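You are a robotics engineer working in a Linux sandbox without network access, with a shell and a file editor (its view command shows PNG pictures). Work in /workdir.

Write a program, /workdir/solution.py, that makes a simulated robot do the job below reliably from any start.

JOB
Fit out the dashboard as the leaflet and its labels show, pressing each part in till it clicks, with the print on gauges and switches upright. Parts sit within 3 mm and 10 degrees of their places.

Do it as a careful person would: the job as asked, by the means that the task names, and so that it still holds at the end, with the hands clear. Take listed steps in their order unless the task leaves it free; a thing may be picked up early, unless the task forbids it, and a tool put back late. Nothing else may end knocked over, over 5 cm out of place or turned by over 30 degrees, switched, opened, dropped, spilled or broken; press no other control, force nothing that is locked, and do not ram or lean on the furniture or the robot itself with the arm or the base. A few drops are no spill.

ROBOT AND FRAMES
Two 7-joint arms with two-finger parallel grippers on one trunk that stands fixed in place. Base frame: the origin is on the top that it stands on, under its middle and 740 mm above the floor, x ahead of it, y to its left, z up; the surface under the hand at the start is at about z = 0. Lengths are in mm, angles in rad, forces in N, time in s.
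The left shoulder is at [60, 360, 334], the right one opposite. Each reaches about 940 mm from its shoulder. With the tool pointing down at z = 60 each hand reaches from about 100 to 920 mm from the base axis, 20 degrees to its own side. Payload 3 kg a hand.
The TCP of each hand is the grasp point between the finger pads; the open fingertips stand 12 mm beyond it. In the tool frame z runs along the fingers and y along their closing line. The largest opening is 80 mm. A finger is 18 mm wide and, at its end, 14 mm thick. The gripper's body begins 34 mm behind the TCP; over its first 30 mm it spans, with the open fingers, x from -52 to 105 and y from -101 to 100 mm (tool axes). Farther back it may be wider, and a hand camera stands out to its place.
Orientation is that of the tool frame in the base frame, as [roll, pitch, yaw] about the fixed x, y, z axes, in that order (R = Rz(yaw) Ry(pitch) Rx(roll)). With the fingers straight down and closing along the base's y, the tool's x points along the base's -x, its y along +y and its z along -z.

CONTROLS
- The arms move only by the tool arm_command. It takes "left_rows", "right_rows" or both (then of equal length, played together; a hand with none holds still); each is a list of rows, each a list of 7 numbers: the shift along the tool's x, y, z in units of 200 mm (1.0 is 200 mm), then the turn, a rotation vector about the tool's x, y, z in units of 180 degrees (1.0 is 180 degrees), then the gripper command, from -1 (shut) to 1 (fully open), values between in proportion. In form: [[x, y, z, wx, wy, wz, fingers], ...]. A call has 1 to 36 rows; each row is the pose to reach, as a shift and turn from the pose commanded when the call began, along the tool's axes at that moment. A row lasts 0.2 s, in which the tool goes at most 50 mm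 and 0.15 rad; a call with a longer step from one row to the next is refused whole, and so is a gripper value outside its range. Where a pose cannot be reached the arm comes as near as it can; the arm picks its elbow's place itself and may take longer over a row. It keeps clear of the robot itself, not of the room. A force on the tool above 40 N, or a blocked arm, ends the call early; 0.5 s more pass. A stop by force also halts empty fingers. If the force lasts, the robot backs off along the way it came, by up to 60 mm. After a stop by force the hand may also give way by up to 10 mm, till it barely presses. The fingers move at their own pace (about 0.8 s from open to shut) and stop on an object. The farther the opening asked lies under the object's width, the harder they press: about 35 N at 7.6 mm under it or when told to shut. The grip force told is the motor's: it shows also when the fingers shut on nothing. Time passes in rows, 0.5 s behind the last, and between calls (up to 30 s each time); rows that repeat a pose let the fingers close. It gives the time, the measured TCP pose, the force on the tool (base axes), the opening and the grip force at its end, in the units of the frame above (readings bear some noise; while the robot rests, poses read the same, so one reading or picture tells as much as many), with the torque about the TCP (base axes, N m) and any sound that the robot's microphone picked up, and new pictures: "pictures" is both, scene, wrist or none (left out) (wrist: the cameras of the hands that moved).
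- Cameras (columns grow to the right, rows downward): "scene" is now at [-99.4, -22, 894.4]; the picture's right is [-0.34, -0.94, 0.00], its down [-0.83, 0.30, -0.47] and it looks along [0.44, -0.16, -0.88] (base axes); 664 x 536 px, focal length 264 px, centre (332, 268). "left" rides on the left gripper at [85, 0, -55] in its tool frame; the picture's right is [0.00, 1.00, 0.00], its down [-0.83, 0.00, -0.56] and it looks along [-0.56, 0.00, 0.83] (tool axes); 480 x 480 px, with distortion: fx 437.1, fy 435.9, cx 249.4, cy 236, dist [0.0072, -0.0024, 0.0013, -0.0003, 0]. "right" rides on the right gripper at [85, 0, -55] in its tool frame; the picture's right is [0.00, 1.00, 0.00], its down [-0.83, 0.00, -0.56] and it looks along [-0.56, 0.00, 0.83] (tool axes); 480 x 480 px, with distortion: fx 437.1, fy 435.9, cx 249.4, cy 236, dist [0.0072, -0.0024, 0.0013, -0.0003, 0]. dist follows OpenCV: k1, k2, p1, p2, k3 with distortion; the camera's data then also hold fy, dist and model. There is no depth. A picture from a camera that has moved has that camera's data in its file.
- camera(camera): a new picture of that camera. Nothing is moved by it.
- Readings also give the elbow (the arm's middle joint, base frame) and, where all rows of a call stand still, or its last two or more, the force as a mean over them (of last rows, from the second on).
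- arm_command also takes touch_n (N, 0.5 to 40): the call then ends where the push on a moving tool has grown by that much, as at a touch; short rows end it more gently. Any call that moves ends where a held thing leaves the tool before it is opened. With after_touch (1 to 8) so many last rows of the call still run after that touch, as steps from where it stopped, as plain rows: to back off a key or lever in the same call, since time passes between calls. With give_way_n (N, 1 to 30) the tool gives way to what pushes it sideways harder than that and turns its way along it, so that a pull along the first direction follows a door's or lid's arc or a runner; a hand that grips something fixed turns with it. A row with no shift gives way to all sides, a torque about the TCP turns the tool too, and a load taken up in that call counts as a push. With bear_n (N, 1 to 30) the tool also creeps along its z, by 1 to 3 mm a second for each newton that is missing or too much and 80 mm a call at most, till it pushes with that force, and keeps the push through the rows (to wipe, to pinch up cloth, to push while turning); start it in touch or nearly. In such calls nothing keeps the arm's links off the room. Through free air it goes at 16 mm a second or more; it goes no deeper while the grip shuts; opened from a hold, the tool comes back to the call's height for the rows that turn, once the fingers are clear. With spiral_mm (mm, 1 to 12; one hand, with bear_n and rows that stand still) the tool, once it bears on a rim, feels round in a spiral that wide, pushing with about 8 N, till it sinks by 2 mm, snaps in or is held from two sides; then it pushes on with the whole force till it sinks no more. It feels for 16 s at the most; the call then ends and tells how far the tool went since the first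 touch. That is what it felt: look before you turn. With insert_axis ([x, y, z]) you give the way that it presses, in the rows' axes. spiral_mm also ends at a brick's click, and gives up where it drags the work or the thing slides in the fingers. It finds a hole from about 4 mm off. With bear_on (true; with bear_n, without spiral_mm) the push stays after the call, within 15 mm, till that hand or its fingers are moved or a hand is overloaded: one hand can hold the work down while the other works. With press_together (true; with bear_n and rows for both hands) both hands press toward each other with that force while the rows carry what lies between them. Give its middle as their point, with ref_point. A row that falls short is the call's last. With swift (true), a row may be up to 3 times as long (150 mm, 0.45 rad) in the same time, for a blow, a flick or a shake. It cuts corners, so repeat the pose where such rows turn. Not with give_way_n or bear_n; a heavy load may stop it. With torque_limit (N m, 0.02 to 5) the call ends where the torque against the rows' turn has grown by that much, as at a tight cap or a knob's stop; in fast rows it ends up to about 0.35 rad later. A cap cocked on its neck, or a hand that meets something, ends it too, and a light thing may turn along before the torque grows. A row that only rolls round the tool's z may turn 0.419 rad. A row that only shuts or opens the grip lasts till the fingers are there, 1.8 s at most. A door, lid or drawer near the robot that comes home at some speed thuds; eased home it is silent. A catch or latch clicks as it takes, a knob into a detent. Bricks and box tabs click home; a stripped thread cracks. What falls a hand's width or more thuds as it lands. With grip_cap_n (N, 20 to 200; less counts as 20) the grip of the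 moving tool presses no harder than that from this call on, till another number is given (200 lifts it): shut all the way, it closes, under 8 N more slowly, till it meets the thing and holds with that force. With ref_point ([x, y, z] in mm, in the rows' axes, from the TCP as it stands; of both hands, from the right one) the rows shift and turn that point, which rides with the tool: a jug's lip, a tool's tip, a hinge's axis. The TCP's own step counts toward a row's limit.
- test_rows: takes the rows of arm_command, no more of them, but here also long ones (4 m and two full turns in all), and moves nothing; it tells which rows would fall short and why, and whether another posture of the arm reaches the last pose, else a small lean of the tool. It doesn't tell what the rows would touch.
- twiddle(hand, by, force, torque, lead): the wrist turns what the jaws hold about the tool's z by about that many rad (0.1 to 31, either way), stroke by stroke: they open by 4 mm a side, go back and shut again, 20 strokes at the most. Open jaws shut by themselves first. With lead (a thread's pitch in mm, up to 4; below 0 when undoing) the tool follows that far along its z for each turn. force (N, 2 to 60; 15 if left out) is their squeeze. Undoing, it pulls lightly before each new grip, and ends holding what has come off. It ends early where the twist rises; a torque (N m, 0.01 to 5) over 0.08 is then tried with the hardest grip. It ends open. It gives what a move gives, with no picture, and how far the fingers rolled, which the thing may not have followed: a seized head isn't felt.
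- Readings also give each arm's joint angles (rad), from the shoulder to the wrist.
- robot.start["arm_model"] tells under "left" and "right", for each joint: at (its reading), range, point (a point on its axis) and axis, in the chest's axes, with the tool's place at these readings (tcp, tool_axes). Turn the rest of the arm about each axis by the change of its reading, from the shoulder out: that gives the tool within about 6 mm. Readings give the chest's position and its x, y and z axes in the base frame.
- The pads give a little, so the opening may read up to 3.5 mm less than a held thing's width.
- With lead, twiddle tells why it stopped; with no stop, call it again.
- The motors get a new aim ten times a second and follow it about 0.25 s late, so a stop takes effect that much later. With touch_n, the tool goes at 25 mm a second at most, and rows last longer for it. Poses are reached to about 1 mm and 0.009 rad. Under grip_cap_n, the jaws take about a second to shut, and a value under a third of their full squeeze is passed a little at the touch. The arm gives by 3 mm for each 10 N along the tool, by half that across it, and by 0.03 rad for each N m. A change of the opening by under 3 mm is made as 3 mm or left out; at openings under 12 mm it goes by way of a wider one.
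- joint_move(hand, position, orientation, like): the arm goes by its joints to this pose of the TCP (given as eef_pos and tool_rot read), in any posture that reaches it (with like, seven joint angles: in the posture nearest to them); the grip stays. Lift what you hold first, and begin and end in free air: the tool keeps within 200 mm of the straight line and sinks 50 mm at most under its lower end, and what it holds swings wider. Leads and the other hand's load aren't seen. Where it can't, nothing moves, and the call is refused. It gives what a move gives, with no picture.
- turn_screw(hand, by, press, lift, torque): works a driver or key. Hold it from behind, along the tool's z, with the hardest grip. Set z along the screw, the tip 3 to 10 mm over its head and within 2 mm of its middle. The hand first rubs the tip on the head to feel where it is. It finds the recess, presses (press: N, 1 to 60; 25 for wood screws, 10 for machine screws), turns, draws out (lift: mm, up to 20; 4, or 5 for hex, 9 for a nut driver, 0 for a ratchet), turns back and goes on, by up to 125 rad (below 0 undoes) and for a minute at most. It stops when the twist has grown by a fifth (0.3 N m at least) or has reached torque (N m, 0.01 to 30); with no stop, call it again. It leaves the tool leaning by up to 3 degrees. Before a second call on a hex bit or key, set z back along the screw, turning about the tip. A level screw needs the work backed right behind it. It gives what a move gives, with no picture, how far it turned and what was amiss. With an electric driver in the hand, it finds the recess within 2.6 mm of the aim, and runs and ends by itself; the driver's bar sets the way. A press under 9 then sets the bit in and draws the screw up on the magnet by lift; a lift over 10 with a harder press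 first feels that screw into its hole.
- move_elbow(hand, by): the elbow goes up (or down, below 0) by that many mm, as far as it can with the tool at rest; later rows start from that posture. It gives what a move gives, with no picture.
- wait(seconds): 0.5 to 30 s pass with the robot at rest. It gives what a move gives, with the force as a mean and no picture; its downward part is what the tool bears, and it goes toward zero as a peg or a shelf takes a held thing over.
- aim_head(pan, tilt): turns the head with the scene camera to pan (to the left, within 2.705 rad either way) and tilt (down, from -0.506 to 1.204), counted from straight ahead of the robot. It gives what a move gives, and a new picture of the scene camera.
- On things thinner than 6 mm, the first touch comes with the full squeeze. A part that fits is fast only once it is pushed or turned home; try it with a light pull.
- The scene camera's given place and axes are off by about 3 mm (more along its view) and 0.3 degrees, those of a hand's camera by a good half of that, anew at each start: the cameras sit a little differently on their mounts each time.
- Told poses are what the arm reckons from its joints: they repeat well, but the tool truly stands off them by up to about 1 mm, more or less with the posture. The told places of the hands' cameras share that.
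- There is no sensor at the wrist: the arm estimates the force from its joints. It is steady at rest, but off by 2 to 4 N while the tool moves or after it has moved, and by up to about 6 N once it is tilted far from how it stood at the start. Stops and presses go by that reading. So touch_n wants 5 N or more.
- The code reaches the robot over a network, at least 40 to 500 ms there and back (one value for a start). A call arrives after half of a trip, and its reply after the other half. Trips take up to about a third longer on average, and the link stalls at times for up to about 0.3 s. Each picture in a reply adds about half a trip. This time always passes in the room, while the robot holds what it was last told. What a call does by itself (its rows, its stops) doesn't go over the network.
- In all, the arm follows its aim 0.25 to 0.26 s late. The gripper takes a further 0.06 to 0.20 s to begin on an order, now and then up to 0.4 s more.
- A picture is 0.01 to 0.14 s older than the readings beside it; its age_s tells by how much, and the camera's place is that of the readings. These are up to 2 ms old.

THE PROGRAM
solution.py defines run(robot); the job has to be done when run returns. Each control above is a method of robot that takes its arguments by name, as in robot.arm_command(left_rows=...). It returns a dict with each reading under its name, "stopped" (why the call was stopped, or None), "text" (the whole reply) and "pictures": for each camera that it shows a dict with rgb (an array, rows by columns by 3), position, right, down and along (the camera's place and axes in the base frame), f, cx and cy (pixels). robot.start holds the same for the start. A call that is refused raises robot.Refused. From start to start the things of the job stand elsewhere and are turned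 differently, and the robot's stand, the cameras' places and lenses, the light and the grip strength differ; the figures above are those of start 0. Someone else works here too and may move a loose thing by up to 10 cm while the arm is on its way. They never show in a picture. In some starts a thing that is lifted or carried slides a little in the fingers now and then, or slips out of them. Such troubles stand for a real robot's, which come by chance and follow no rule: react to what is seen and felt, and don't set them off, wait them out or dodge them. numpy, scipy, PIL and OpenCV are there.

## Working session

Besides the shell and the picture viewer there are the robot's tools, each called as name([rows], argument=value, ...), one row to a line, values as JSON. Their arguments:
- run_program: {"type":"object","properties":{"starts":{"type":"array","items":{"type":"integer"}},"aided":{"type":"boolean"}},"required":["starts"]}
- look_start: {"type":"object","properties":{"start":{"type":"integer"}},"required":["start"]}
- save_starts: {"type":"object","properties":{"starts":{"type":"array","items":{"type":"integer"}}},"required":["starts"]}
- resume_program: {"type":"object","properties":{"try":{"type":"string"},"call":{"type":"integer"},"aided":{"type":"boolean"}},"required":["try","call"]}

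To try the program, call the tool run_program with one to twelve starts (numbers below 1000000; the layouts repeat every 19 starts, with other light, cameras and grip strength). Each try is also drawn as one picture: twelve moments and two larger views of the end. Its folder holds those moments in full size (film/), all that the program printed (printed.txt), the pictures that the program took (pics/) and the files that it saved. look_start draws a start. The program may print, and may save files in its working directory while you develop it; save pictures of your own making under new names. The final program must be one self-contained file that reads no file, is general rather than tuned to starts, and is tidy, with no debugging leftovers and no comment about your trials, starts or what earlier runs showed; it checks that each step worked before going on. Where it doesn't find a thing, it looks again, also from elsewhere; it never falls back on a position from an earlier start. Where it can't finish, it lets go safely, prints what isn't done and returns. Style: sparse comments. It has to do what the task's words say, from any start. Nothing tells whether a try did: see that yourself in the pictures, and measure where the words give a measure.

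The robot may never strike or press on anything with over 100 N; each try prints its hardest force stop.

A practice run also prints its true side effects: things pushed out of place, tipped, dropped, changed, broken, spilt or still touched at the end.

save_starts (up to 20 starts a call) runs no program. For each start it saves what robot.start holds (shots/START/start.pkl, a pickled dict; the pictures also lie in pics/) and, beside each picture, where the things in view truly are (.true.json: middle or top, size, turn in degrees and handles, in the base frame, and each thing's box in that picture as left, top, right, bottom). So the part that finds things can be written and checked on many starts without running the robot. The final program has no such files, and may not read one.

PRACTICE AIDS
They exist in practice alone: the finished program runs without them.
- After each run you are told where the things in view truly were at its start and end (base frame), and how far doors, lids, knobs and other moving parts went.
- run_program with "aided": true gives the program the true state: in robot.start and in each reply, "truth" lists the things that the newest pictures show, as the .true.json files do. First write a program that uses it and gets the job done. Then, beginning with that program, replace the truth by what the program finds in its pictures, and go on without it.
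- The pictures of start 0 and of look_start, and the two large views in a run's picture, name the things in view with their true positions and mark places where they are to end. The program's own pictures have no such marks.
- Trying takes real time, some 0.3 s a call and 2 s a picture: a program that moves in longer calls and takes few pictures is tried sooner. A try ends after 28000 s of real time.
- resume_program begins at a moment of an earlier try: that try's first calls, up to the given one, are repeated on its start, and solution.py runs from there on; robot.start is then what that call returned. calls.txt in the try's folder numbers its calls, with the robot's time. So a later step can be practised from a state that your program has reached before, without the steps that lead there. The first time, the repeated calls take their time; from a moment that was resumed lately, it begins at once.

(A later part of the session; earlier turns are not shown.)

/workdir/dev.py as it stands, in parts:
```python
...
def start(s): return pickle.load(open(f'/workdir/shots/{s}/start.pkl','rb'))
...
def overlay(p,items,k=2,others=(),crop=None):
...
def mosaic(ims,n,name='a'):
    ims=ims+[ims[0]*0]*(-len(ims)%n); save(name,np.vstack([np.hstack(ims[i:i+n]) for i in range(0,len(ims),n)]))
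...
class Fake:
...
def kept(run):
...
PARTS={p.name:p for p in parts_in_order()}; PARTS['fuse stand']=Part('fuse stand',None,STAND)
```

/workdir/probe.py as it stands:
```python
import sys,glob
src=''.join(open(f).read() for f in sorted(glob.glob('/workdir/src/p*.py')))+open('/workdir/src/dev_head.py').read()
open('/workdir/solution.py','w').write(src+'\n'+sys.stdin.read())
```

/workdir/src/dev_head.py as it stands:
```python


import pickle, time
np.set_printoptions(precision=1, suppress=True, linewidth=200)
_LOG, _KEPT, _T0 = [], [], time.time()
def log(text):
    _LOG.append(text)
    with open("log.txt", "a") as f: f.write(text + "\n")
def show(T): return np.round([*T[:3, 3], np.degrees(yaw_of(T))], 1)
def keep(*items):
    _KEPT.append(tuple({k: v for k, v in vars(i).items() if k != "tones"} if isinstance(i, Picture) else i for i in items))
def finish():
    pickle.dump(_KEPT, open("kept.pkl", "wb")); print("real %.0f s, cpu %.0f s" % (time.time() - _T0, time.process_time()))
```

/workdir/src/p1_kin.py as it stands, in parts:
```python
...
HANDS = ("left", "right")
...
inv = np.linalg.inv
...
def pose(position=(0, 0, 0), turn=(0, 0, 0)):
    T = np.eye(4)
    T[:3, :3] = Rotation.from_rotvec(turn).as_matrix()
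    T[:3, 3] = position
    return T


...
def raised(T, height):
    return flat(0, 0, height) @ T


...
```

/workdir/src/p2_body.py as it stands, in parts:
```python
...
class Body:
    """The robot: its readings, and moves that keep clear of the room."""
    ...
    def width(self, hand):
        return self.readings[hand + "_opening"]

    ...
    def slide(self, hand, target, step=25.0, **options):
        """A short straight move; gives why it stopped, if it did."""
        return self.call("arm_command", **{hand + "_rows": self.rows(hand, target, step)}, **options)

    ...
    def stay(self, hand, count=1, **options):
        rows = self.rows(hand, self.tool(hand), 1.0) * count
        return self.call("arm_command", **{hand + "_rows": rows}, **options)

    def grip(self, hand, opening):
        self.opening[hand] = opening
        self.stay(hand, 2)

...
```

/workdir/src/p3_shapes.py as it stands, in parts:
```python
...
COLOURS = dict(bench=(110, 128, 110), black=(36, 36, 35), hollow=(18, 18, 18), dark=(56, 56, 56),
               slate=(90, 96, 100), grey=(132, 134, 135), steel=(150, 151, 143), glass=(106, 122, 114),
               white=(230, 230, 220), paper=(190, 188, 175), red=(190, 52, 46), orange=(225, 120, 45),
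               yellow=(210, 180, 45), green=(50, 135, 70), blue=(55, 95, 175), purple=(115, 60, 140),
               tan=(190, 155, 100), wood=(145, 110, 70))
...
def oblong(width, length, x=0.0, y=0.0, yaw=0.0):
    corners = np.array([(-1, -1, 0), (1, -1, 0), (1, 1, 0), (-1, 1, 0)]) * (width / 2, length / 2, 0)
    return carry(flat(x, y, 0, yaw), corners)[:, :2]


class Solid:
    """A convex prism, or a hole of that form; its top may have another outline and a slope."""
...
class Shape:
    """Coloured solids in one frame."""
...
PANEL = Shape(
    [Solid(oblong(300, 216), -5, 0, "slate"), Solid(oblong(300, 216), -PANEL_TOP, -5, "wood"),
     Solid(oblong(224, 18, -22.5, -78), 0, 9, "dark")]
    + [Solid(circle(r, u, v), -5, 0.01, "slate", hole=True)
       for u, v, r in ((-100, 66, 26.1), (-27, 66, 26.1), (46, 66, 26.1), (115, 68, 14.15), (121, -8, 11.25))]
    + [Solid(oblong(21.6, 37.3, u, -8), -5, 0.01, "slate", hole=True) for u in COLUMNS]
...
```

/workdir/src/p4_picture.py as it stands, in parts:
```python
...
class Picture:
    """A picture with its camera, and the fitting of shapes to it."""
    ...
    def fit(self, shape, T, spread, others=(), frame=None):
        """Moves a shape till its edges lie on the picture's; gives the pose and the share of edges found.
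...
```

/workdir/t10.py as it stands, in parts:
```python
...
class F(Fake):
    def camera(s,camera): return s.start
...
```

```bash
cd /workdir && grep -A4 "^NAV" runs/015_start3/log.txt | grep -v see | cut -c1-150; grep "hole" runs/015_start3/log.txt | head -5; awk '$2>495 && $2<540' runs/015_start3/calls.txt | tr '\n' ';'; cat > e.py <<'E'
from dev import *
K=kept('015_start3')
ims=[]
for i,k in enumerate(K):
    if k[0]=='hand' and 'BILGE' in k[1]:
        _,name,p,tool,hold,T,panel,w=k
        ims.append(overlay(p,[(PARTS[name].shape,T),(PANEL,panel)],1))
seen=[]
for k in K:
    if k[0]=='see' and 'HORN' in k[1] and not any(k[2].rgb is s for s in seen):
        seen.append(k[2].rgb)
ims+=seen[1:6]
mosaic(ims,3)
E
python e.py
```

```text
NAV switch: t 166 left cost 1.6 head 360 lean 0 h 32.0 
  grip 46.0 of 46.6 off [ 0.2 -0.7  0.3] 
  hand 0.60 [-0.7 -2.1  0.3] [0.1 0.1 0. ] slid 0.62 [-1.2 -2.1  0.7] [0.3 0.3 0.1] width 46.0
  hole 0.71 [-4.3 -0.9 -3.6] aim [-0.6 -0.8  3.2] in 14.2 of 14.5 clicks 0
  hole 0.75 [-3.6 -1.  -3.8] aim [0.1 0.1 3. ] in 21.5 of 21.0 clicks 0
  hole 0.71 [-2.6 -1.1 -4. ] aim [0.5 0.3 3.4] in 10.1 of 21.0 clicks 0
  hole 0.77 [-0.5  0.1  0.9] aim [ 0.7 -0.1  3. ] in 23.4 of 24.0 clicks 0
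  hole 0.71 [-4.3 -0.9 -3.6] aim [-0.6 -0.8  3.2] in 14.2 of 14.5 clicks 0
  hole 0.80 [-4.8  1.6 -3.8] aim [-0.7  0.1  3.4] in 20.1 of 22.0 clicks 0
195 495.8 s arm_command;196 497.4 s arm_command;197 499.0 s arm_command;198 502.2 s joint_move;199 504.2 s joint_move;200 506.4 s joint_move;201 506.8 s camera;202 510.0 s arm_command;203 511.8 s arm_command;204 517.1 s arm_command;205 519.5 s arm_command;206 522.0 s arm_command;207 523.4 s arm_command;208 525.2 s arm_command;209 526.3 s arm_command;210 529.9 s arm_command;211 533.3 s arm_command;212 534.9 s arm_command;213 537.0 s joint_move;214 539.2 s joint_move;215 539.6 s camera;
```

View /workdir/v/a.png

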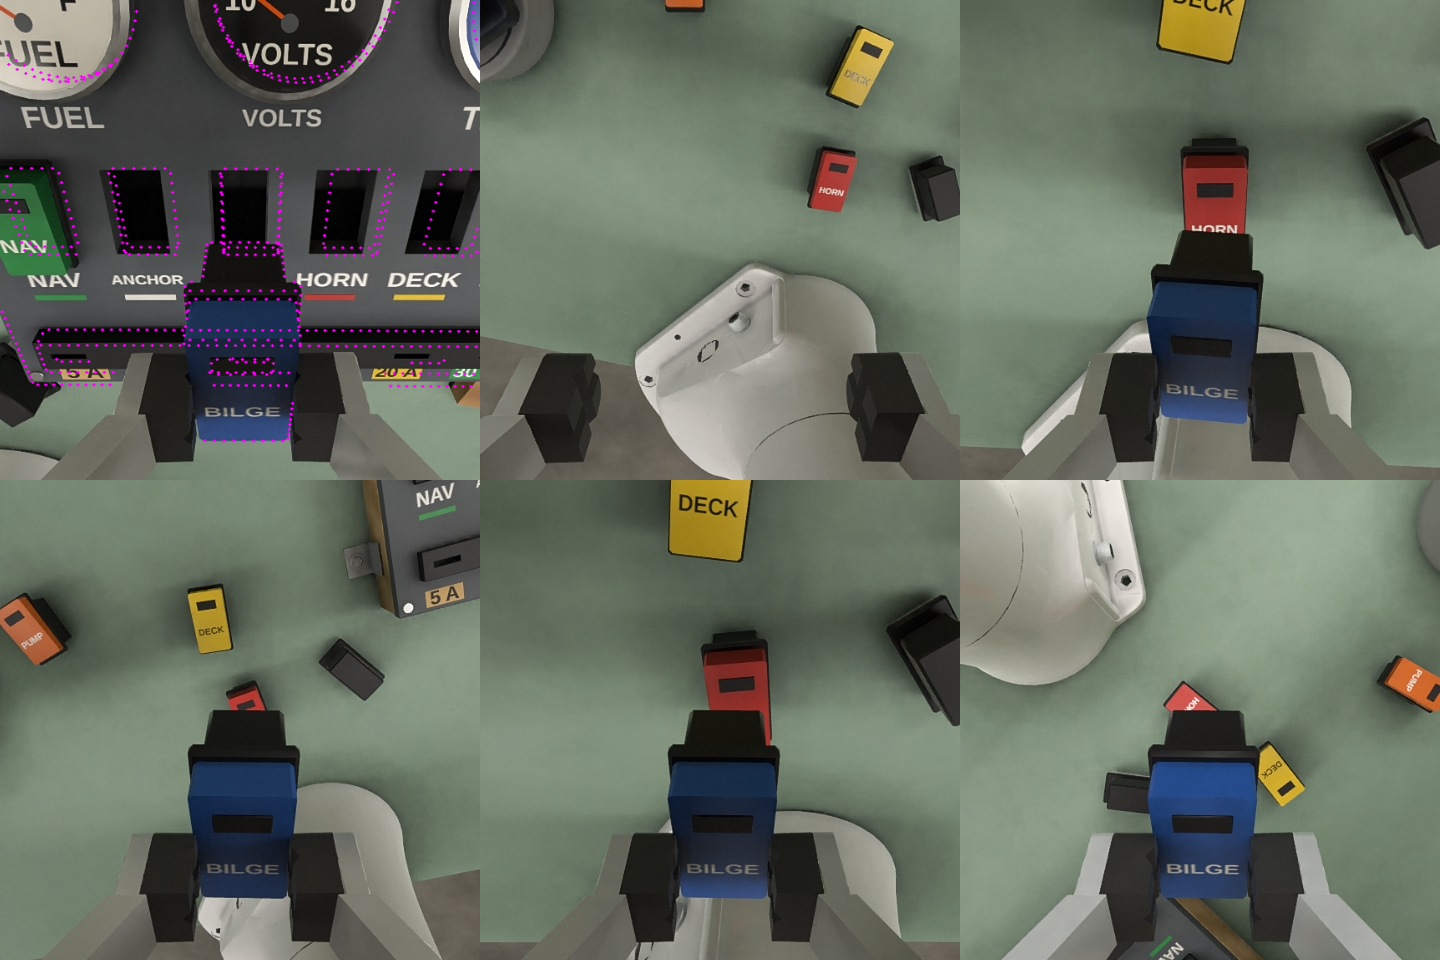

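```bash
cd /workdir && awk '$2>315 && $2<347' runs/015_start2/calls.txt | tr '\n' ';'; for s in 2 3 5; do echo == $s; grep -E "^[A-Za-z0-9 ]*: t|press|push|spiral|hole" runs/015_start$s/log.txt | awk '/switch: t/{f=1} /fuse: t/{f=0} f' | sed 's/stopped in.*/STOP/; s/ cost [0-9.]*//; s/hole.*aim[^]]*]//' | tr -d '\n' | sed 's/\([A-Z]* switch\)/\n\1/g' | grep " in "; done
```

```text
162 316.1 s arm_command;163 317.4 s arm_command;164 318.6 s arm_command;165 320.7 s joint_move;166 323.0 s joint_move;167 323.1 s camera;168 325.9 s arm_command;169 328.1 s arm_command;170 330.1 s arm_command;171 333.4 s arm_command;172 334.7 s arm_command;173 336.0 s arm_command;174 337.6 s arm_command;175 338.5 s arm_command;176 341.8 s arm_command;177 344.6 s arm_command;178 345.8 s arm_command;== 2
NAV switch: t 137 left head 360 lean 0 h 32.0    in 16.6 of 16.0 clicks 0  press 24: top 2.0 clicks 1 
ANCHOR switch: t 183 left head 180 lean 24 h 32.0    in 13.3 of 13.0 clicks 0  press 24: top 3.9 clicks 0 STOP  press 34: top 2.4 clicks 1 
BILGE switch: t 225 left head 180 lean 0 h 32.0    in 13.8 of 14.5 clicks 0  press 24: top 3.1 clicks 0 STOP  press 34: top 2.0 clicks 1 
HORN switch: t 264 left head 270 lean 12 h 39.5    in 11.6 of 11.5 clicks 0  press 24: top 1.7 clicks 1 
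DECK switch: t 300 right head 180 lean 0 h 32.0    in 1.5 of 19.0 clicks 0  spiral 20.5 off [-0.8 -0.7] clicks 0  press 24: top -1.3 clicks 0   press 34: top -0.9 clicks 0 
STOPPUMP switch: t 346 left head 180 lean -24 h 32.0    in 12.1 of 16.0 clicks 0  press 24: top 2.9 clicks 0   press 34: top 2.2 clicks 1 
== 3
NAV switch: t 166 left head 360 lean 0 h 32.0    in 14.2 of 14.5 clicks 0  press 24: top 2.0 clicks 0   press 34: top 1.7 clicks 1 
BILGE switch: t 462 left head 270 lean 0 h 39.5    in 20.1 of 22.0 clicks 0  push 20.3 clicks 0  press 24: top 0.5 clicks 0   press 34: top -3.5 clicks 1 
DECK switch: t 652 left head 180 lean -12 h 32.0    in 1.8 of 14.5 clicks 0  spiral 16.5 off [ 0.1 -0.9] clicks 0  press 24: top 2.7 clicks 0   press 34: top 2.8 clicks 1 
STOPPUMP switch: t 705 right head 180 lean 12 h 32.0    in 0.2 of 19.0 clicks 0  spiral 19.6 off [-1.7 -0.4] clicks 0  press 24: top -1.6 clicks 0   press 34: top -1.9 clicks 1 STOP
== 5
ANCHOR switch: t 153 left head 360 lean 0 h 32.0    in 19.3 of 19.0 clicks 0  press 24: top -2.9 clicks 0   press 34: top -3.6 clicks 1 
BILGE switch: t 192 left head 360 lean 0 h 32.0    in 18.5 of 19.0 clicks 0  press 24: top -3.0 clicks 0   press 34: top -3.8 clicks 1 
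HORN switch: t 226 left head 270 lean 0 h 39.5    in 15.7 of 16.0 clicks 0  press 24: top -3.0 clicks 0   press 34: top -3.7 clicks 1 
DECK switch: t 262 right head 180 lean 0 h 32.0    in 20.2 of 20.5 clicks 0  press 24: top -2.6 clicks 0   press 34: top -2.7 clicks 1 
STOPPUMP switch: t 304 right head 90 lean -12 h 39.5    in 17.3 of 17.5 clicks 0  press 24: top -2.6 clicks 0   press 34: top -3.6 clicks 1 
```

```bash
cd /workdir && cat > px.py <<'E'
def st(b,h,tag):
    r=b.readings; print(tag,r[h+'_eef_pos'],'F',r[h+'_contact_force'],'M',r[h+'_moment'],'o',r[h+'_opening'],'clicks',b.clicks,(r.get('stopped') or '')[30:110])
E
(cat px.py; cat <<'E'
def run(robot):
    b=Body(robot); h='right'; st(b,h,'start')
    T=b.tool(h)
    b.grip(h,54); st(b,h,'open')
    b.slide(h,raised(b.tool(h),7.5),5); st(b,h,'up')
    robot.camera(camera=h)
    b.grip(h,0); st(b,h,'regrip')
    for f in (8,12,15,18,21,24,28):
        b.stay(h,3,bear_n=f); st(b,h,f'bear {f}')
        if b.clicks: break
    b.grip(h,54); b.slide(h,raised(b.tool(h),40)); robot.camera(camera=h)
E
) | python probe.py
```

```text
(no output)
```

resume_program(try="015_start2", call=171)

```text
start 2: the program ran to its end; ended at 345 s after 10 calls; force stops 0; side effects: none; picture: runs/018_start2/film.png
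truly, at the start (base frame, mm): fuel gauge middle [127.0, -1.0, 20.0], turned -11.0 degrees; volt gauge middle [329.0, -74.0, 20.0], turned -46.0 degrees; trim gauge middle [290.0, 54.0, 20.0], turned -53.0 degrees; rocker switch middle [303.0, -148.0, 18.0], turned -33.0 degrees; blade fuse middle [592.0, -630.0, 19.0], turned -38.0 degrees; rocker switch middle [205.0, -353.0, 18.0], turned -6.0 degrees; blade fuse middle [677.0, -697.0, 19.0], turned -38.0 degrees; rocker switch middle [222.0, -80.0, 18.0], turned -42.0 degrees; blade fuse middle [536.0, -586.0, 19.0], turned -38.0 degrees; rocker switch middle [156.0, -239.0, 18.0], turned -52.0 degrees; blade fuse middle [649.0, -675.0, 19.0], turned -38.0 degrees; rocker switch middle [230.0, 11.0, 18.0], turned -53.0 degrees; blade fuse middle [564.0, -608.0, 19.0], turned -38.0 degrees; rocker switch middle [165.0, -160.0, 18.0], turned -41.0 degrees; blade fuse middle [621.0, -653.0, 19.0], turned -38.0 degrees; fuse cover middle [704.0, -549.0, 13.0], turned -48.0 degrees
truly, at the end (base frame, mm): fuel gauge middle [425.0, -183.0, 36.0], turned -41.0 degrees; volt gauge middle [477.0, -235.0, 36.0], turned -45.0 degrees; trim gauge middle [528.0, -286.0, 36.0], turned -45.0 degrees; rocker switch middle [359.0, -221.0, 42.0], turned -45.0 degrees; rocker switch middle [386.0, -249.0, 42.0], turned -45.0 degrees; rocker switch middle [414.0, -276.0, 42.0], turned -45.0 degrees; rocker switch middle [441.0, -304.0, 42.0], turned -45.0 degrees; rocker switch middle [469.0, -332.0, 42.0], turned -45.0 degrees; rocker switch middle [165.0, -160.0, 18.0], turned -41.0 degrees; stop button middle [803.0, -440.0, 22.0], turned -82.0 degrees; panel leaflet middle [602.0, -78.0, 133.0], turned -34.0 degrees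; fuse stand middle [607.0, -642.0, 8.0], turned -38.0 degrees
start [469.6, -332.4, 58.6] F [-0.2, 0.8, 1.2] M [-0.06, -0.14, 0.01] o 45.9 clicks 0  it sank and bears again, or is held from two sides; the commanded pose is now t
open [469.5, -332.3, 58.6] F [-0.6, 0.1, -0.4] M [-0.02, -0.13, 0.03] o 53.8 clicks 0 
up [469.9, -332.3, 65.9] F [-1.3, 0.4, -1.2] M [-0.09, -0.19, -0.03] o 53.8 clicks 0 
regrip [470.0, -332.4, 65.9] F [-1.3, 0.5, -0.9] M [-0.1, -0.19, -0.03] o 41.0 clicks 0 
bear 8 [470.6, -332.2, 65.8] F [-3.0, -0.4, 9.2] M [-0.12, -0.15, -0.02] o 41.0 clicks 0 
bear 12 [470.6, -332.1, 65.7] F [-3.9, -0.7, 11.9] M [-0.13, -0.14, 0.0] o 41.0 clicks 0 
bear 15 [470.1, -332.3, 64.7] F [-5.2, -2.8, 13.0] M [0.06, -0.05, 0.02] o 41.0 clicks 1
```

```bash
cd /workdir && cat > e.py <<'E'
from dev import *
ims=[]
for s in (1,3,5):
  for h in HANDS:
    im=start(s)['pictures'][h]['rgb']; ims.append(cv2.resize(np.hstack([im[340:,:110],im[340:,-110:]]),None,fx=3,fy=3,interpolation=cv2.INTER_CUBIC))
mosaic(ims,2)
E
python e.py
```

```text
(no output)
```

View /workdir/v/a.png

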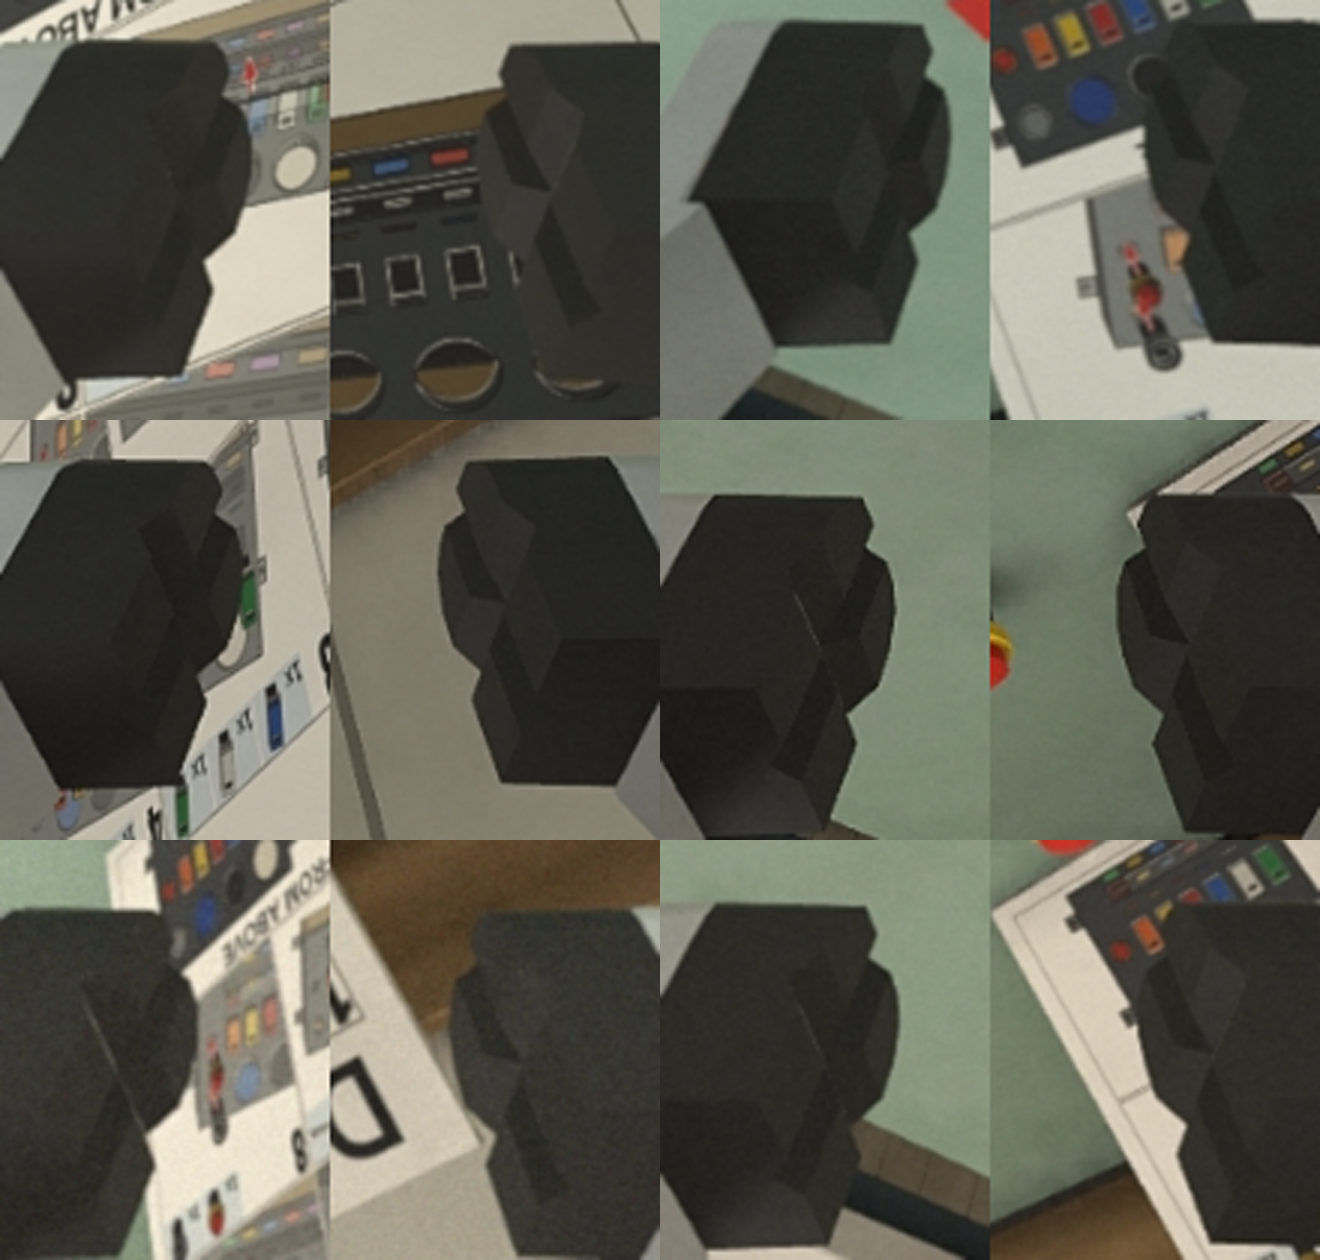

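```bash
cd /workdir && cat > t11.py <<'E'
from dev import *
def pads(o,p):
    x1,x0,z1,z0,yi,yb,yc=p
    S=[]
    for s in (-1,1):
        def rect(a,b): return oblong(x1-x0,b-a,(x0+x1)/2,s*(o/2+(a+b)/2))
        S+=[Solid(rect(yi,yc),z0,z1,'black',rect(yi,yb)),Solid(rect(yc,yc+7),z0,z1,'grey',rect(yb,yb+7))]
    return Shape(S,1)
data=[]
for s in range(38):
    st=start(s); b=Body(Fake(st))
    for h in HANDS:
        d=st['pictures'][h]; p=Picture(d,np.array(COLOURS['bench'])*np.median(d['rgb'])/125); p.rgb=d['rgb']; data.append((p,b.tool(h),b.width(h)))
def go(P,sub=data):
    out=[]
    for p,T,o in sub:
        F,f=p.fit(pads(o,P),T,np.array([2,2,2,0,0,0]),frame=T); out.append([*(inv(T)@F)[:3,3],f])
    return np.array(out)
if __name__=='__main__':
    P=np.array([9,-9,12,-9,0.5,8,9.])
    np.set_printoptions(precision=2)
    sub=data[1:60:3]
    best=go(P,sub)[:,3].mean(); print(best)
    for step in (1,0.5,0.25):
      for it in range(2):
        for k in (1,3,4,5,6):
            for sg in (1,-1):
                Q=P.copy(); Q[k]+=sg*step; v=go(Q,sub)[:,3].mean()
                if v>best+0.002: best,P=v,Q; break
        print(step,P,best,flush=True)
    o=go(P); g=o[:,3]>0.5; print(g.mean(),o[g].mean(0),o[g].std(0)); print(o[:16])
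    mosaic([overlay(p,[(pads(w,P),T@pose(x[:3]))],2)[660:] for (p,T,w),x in list(zip(data,o))[2:10]],2)
E
time python t11.py
```

```text
0.3323367953300476
1 [  9.  -10.   12.  -10.    0.5   9.    9. ] 0.47294636964797976
1 [  9.  -10.   12.  -11.    0.5   9.    9. ] 0.5026528611779213
0.5 [  9.   -9.5  12.  -11.    0.5   9.    9. ] 0.5163377478718758
0.5 [  9.   -9.5  12.  -11.    0.5   9.    9. ] 0.5163377478718758
0.25 [  9.   -9.5  12.  -11.    0.5   9.    9. ] 0.5163377478718758
0.25 [  9.   -9.5  12.  -11.    0.5   9.    9. ] 0.5163377478718758
0.47368421052631576 [ 0.02 -0.43 -0.87  0.54] [1.42 0.9  1.5  0.02]
[[-0.17 -0.83 -1.87  0.58]
 [-0.56 -0.    0.81  0.52]
 [ 0.19 -0.34 -1.19  0.41]
 [ 0.43  1.34  0.19  0.48]
 [ 1.11 -0.95 -0.09  0.52]
 [ 1.2  -0.85 -0.15  0.48]
 [ 0.16 -1.09 -0.11  0.54]
 [-0.92 -0.8  -0.62  0.54]
 [ 1.14  0.51  1.71  0.44]
 [ 1.74  0.12 -1.12  0.49]
 [ 2.39 -2.97 -5.32  0.5 ]
 [ 2.39 -0.5  -1.61  0.46]
 [-0.44 -0.36  0.25  0.5 ]
 [-1.41 -1.02 -1.05  0.55]
 [ 0.32 -1.42  0.91  0.48]
 [ 2.53 -0.48 -3.73  0.39]]
real	0m47.439s
user	1m27.260s
sys	0m0.581s
```

View /workdir/v/a.png

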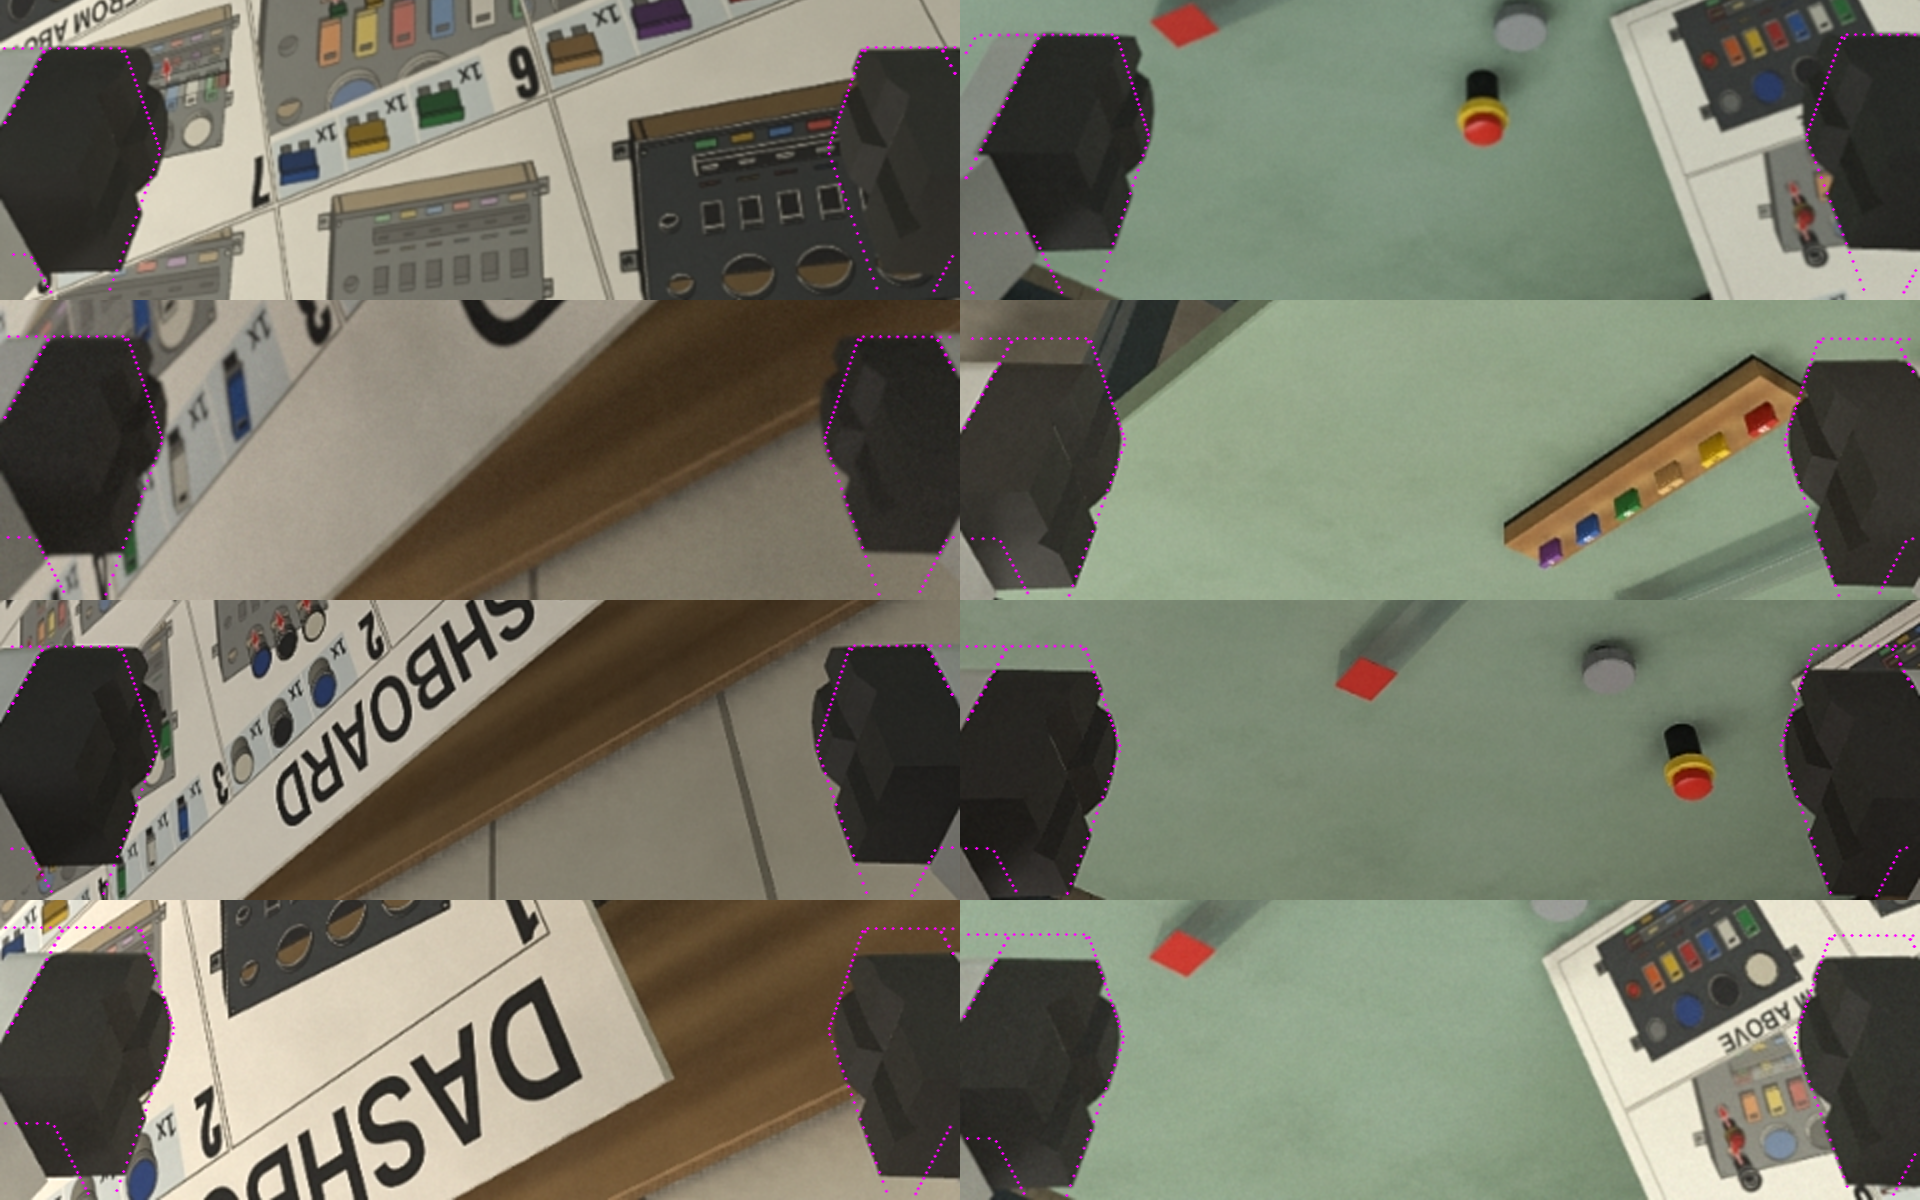

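```bash
cd /workdir && cat > t11.py <<'E'
from dev import *
d=start(3)['pictures']['right']; im=d['rgb']
g=cv2.resize(im[340:,:110].mean(2).astype(np.float32),None,fx=4,fy=4,interpolation=cv2.INTER_CUBIC)
m=(g<78).astype(np.uint8); c=max(cv2.findContours(m,cv2.RETR_EXTERNAL,cv2.CHAIN_APPROX_NONE)[0],key=cv2.contourArea)
P=(cv2.approxPolyDP(c,2.0,True)[:,0]+.5)/4-.5+(0,340)
xy=cv2.undistortPoints(P[:,None].astype(np.float64),np.array([[d['f'],0,d['cx']],[0,d['fy'],d['cy']],[0,0,1]]),np.array(d['dist']))[:,0]*100
print(np.round(xy,1).tolist(), d['cx'],d['cy'],d['f'])
E
python t11.py
```

```text
[[-52.8, 29.4], [-53.7, 30.5], [-56.7, 36.0], [-56.9, 36.2], [-56.8, 49.6], [-56.2, 50.5], [-53.5, 55.5], [-40.6, 55.5], [-43.8, 54.1], [-44.0, 53.9], [-42.0, 48.4], [-42.8, 46.0], [-40.3, 43.8], [-39.5, 41.1], [-39.1, 38.5], [-39.2, 36.3], [-39.7, 34.5], [-41.3, 33.3], [-40.8, 31.4], [-41.5, 29.8], [-41.8, 29.6]] 249.4 236.0 437.1
```

```bash
cd /workdir && ls && wc -l src/*.py && cat build.py probe.py px.py && cat src/p1_kin.py
```

```text
ba.pkl
build.py
dev.py
e.py
found0.pkl
found19.pkl
lib0.py
m1.py
m2.py
m3.py
o1.txt
o2.txt
pics
pl.pkl
pp.pkl
probe.py
px.py
runs
sheet.py
shots
solution.py
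src
start0
t1.py
t10.py
t11.py
t2.py
t3.py
t4.py
t5.py
t6.py
t7.py
t8.py
t9.py
v
xbase.py
   13 src/dev_head.py
  181 src/p1_kin.py
  236 src/p2_body.py
  179 src/p3_shapes.py
  183 src/p4_picture.py
  244 src/p5_world.py
  352 src/p6_job.py
 1388 total
import sys,glob
src=''.join(open(f).read() for f in sorted(glob.glob('/workdir/src/p*.py')))
if 'final' in sys.argv:
    src=''.join(l for l in src.splitlines(True) if not l.rstrip().endswith('#dev'))
else: src+=open('/workdir/src/dev_head.py').read()
open('/workdir/solution.py','w').write(src); compile(src,'s','exec')
import sys,glob
src=''.join(open(f).read() for f in sorted(glob.glob('/workdir/src/p*.py')))+open('/workdir/src/dev_head.py').read()
open('/workdir/solution.py','w').write(src+'\n'+sys.stdin.read())
def st(b,h,tag):
    r=b.readings; print(tag,r[h+'_eef_pos'],'F',r[h+'_contact_force'],'M',r[h+'_moment'],'o',r[h+'_opening'],'clicks',b.clicks,(r.get('stopped') or '')[30:110])
"""Fits out the dashboard: gauges, switches, fuses, fuse cover, outlet, stop button and cap.

Lengths are in mm, angles in rad. A pose is a 4 x 4 matrix in the base frame. The frame of a part
has its origin in the middle of its foot, z up and y toward the top of its print.
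"""
import copy
import itertools
from dataclasses import dataclass

import cv2
import numpy as np
from scipy.optimize import linear_sum_assignment
from scipy.spatial.transform import Rotation

HANDS = ("left", "right")
OTHER = {"left": "right", "right": "left"}
UP = np.array([0.0, 0.0, 1.0])
inv = np.linalg.inv
norm = np.linalg.norm


class Trouble(Exception):
    """A step did not work."""


# ---------------------------------------------------------------- poses

def pose(position=(0, 0, 0), turn=(0, 0, 0)):
    T = np.eye(4)
    T[:3, :3] = Rotation.from_rotvec(turn).as_matrix()
    T[:3, 3] = position
    return T


def flat(x, y, z=0.0, yaw=0.0):
    return pose((x, y, z), (0, 0, yaw))


def raised(T, height):
    return flat(0, 0, height) @ T


def carry(T, points):
    return np.asarray(points, float) @ T[:3, :3].T + T[:3, 3]


def yaw_of(T):
    return np.arctan2(T[1, 0], T[0, 0])


def turn_of(T):
    return Rotation.from_matrix(T[:3, :3]).as_rotvec()


def wrap(angle):
    return (angle + np.pi) % (2 * np.pi) - np.pi


def tool_down(position, heading, lean=0.0):
    """Tool pose whose camera looks toward heading; a lean above 0 steepens its view."""
    return flat(*position, heading) @ pose(turn=(0, np.pi + lean, 0))


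# ---------------------------------------------------------------- arm model

def spin(axis, angles):
    K = np.cross(np.eye(3), axis)
    angles = np.asarray(angles)[..., None, None]
    return np.eye(3) + np.sin(angles) * K + (1 - np.cos(angles)) * (K @ K)


def angle_about(axis, a, b):
    return np.arctan2(np.cross(a, b) @ axis, np.sum(a * b, -1) - (a @ axis) * (b @ axis))


def two_turns(first, second, a, b, sign):
    """Angles about two square axes with spin(first) @ spin(second) @ a = b; nan where none."""
    s, t = b @ first, a @ second
    rest = np.sum(b * b, -1) - s * s - t * t
    out = sign * np.sqrt(np.where(rest >= 0, rest, np.nan))
    mid = s[:, None] * first + t[:, None] * second + out[:, None] * np.cross(first, second)
    return angle_about(first, mid, b), angle_about(second, a, mid)


def turned(R, v):
    return (R @ v[..., None])[..., 0]


PALM_BALLS = ([(0, y, -66, 33) for y in (-68, -34, 0, 34, 68)]
              + [(85, 0, -62, 28), (55, 0, -85, 24), (-33, 0, -58, 23)])
WRIST_BALLS = [(0, 0, -125, 45), (0, 0, -170, 45), (0, 0, -215, 48), (0, 0, -258, 44)]
MAST_BALLS = np.array([(0, 0, 20, 52), (0, 0, 62, 38)]
                      + [(x, y, 95, 14) for x in range(-100, 61, 20) for y in (-14, 14)]
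                      + [(18 - 0.19 * z, 0, z, 36) for z in range(140, 900, 45)], float)


def gaps(centres, radii, balls):
    """Least distance from each set of balls to other balls."""
    square = (np.sum(centres ** 2, -1)[..., None] + np.sum(balls[..., None, :, :3] ** 2, -1)
              - 2 * centres @ balls[..., :3].swapaxes(-1, -2))
    return (np.sqrt(abs(square)) - radii[:, None] - balls[..., None, :, 3]).min((-1, -2))


class Arm:
    """Kinematics of one arm, and its shape as balls."""

    def __init__(self, model, chest):
        self.at = np.array(model["at"])
        self.low, self.high = np.array(model["range"]).T
        self.axis = np.array(model["axis"])
        self.axis /= norm(self.axis, axis=1, keepdims=True)
        self.point = np.array(model["point"]) + chest
        self.tool = pose(np.array(model["tcp"]) + chest,
                         Rotation.from_matrix(np.array(model["tool_axes"]).T).as_rotvec())
        a, p = self.axis, self.point
        self.shoulder, elbow, wrist = p[1], p[3], p[4]
        back = a[4] * np.sign(a[4] @ (elbow - wrist))
        side = np.sign(a[0][2])
        balls = [(0, (*p[0][:2], z), r) for z, r in ((20, 80), (80, 72), (140, 60), (200, 60))]
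        balls += [(0, p[0] * (1, 1, 0) + (-80, 0, 50), 75)]
        balls += [(1, p[1] + s * a[1], 62) for s in (-65, 0, 65)]
        balls += [(1, p[1] - 70 * UP - 35 * side * a[1], 60)]
        balls += [(2, p[1] + s * (p[2] - p[1]), 62) for s in (0.3, 0.5, 0.7, 0.9)]
        balls += [(3, elbow + s * a[3], 60) for s in (-55, 0, 55)]
        balls += [(4, wrist + s * back, 60) for s in (340, 280, 225)]
        balls += [(5, wrist + s * back + 78 * side * a[5], r) for s, r in ((190, 38), (140, 34), (90, 34))]
        balls += [(5, wrist + 75 * side * a[5], 52), (6, wrist, 52)]
        balls += [(7, carry(self.tool, b[:3]), b[3]) for b in PALM_BALLS + WRIST_BALLS]
        self.link, self.centre, self.radius = (np.array(c) for c in zip(*balls))

    def links(self, Q):
        R, t = [np.tile(np.eye(3), (len(Q), 1, 1))], [np.zeros((len(Q), 3))]
        for j in range(7):
            S = spin(self.axis[j], Q[:, j] - self.at[j])
            t.append(t[-1] + turned(R[-1], self.point[j] - S @ self.point[j]))
            R.append(R[-1] @ S)
        return np.stack(R, 1), np.stack(t, 1)

    def shape(self, Q):
        """Ball centres and tool poses of these postures."""
        R, t = self.links(np.atleast_2d(Q))
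        T = np.tile(np.eye(4), (len(R), 1, 1))
        T[:, :3, :3], T[:, :3, 3] = R[:, 7], t[:, 7]
        return turned(R[:, self.link], self.centre) + t[:, self.link], T @ self.tool

    def balls(self, q):
        return np.column_stack([self.shape(q)[0][0], self.radius])

    def own_room(self, centres):
        """Room to spare between the arm and itself or the camera mast."""
        link, radius = self.link, self.radius
        balls = np.concatenate([centres, np.tile(radius[:, None], (len(centres), 1, 1))], 2)
        palm = np.flatnonzero(link == 7)[:len(PALM_BALLS)]
        pairs = ((link >= 5, link <= 1, 28), (link == 7, link == 2, 28), (palm, np.isin(link, (4, 5)), 5))
        found = [gaps(centres[:, a], radius[a], balls[:, b]) - margin for a, b, margin in pairs]
        return np.min(found + [gaps(centres[:, link > 1], radius[link > 1], MAST_BALLS) - 3], 0)

    def postures(self, T):
        """The postures that reach a tool pose, swept over the last joint."""
        a, p, shoulder = self.axis, self.point, self.shoulder
        last = np.tile(np.arange(self.low[6], self.high[6], 0.03) - self.at[6], 4)
        wrist_side, shoulder_side = np.repeat([[1, 1, -1, -1], [1, -1, 1, -1]], len(last) // 4, 1)
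        G = T @ inv(self.tool)
        undo = spin(a[6], -last)
        R6 = G[:3, :3] @ undo
        reach = shoulder - carry(G, p[6] + undo @ (p[4] - p[6]))
        upper, fore = (v - (v @ a[3]) * a[3] for v in (shoulder - p[3], p[4] - p[3]))
        cos = (upper @ upper + fore @ fore - np.sum(reach ** 2, 1)) / (2 * norm(upper) * norm(fore))
        elbow = angle_about(a[3], fore, upper) - np.arccos(np.where(abs(cos) <= 1, cos, np.nan))
        seen = spin(a[3], -elbow) @ (shoulder - p[3]) + p[3] - p[4]
        fifth, sixth = two_turns(a[4], a[5], turned(R6.swapaxes(1, 2), reach), seen, wrist_side)
        R3 = R6 @ spin(a[5], -sixth) @ spin(a[4], -fifth) @ spin(a[3], -elbow)
        first, second = two_turns(a[0], a[1], np.tile(a[2], (len(last), 1)), R3 @ a[2], shoulder_side)
        rest = spin(a[1], -second) @ spin(a[0], -first) @ R3
        third = angle_about(a[2], a[3], rest @ a[3])
        Q = np.column_stack([first, second, third, elbow, fifth, sixth, last]) + self.at
        Q = self.low + (Q - self.low) % (2 * np.pi)
        return Q[(Q <= self.high).all(1)]

    def slack(self, Q):
        return np.minimum(Q - self.low, self.high - Q).min(-1)
```

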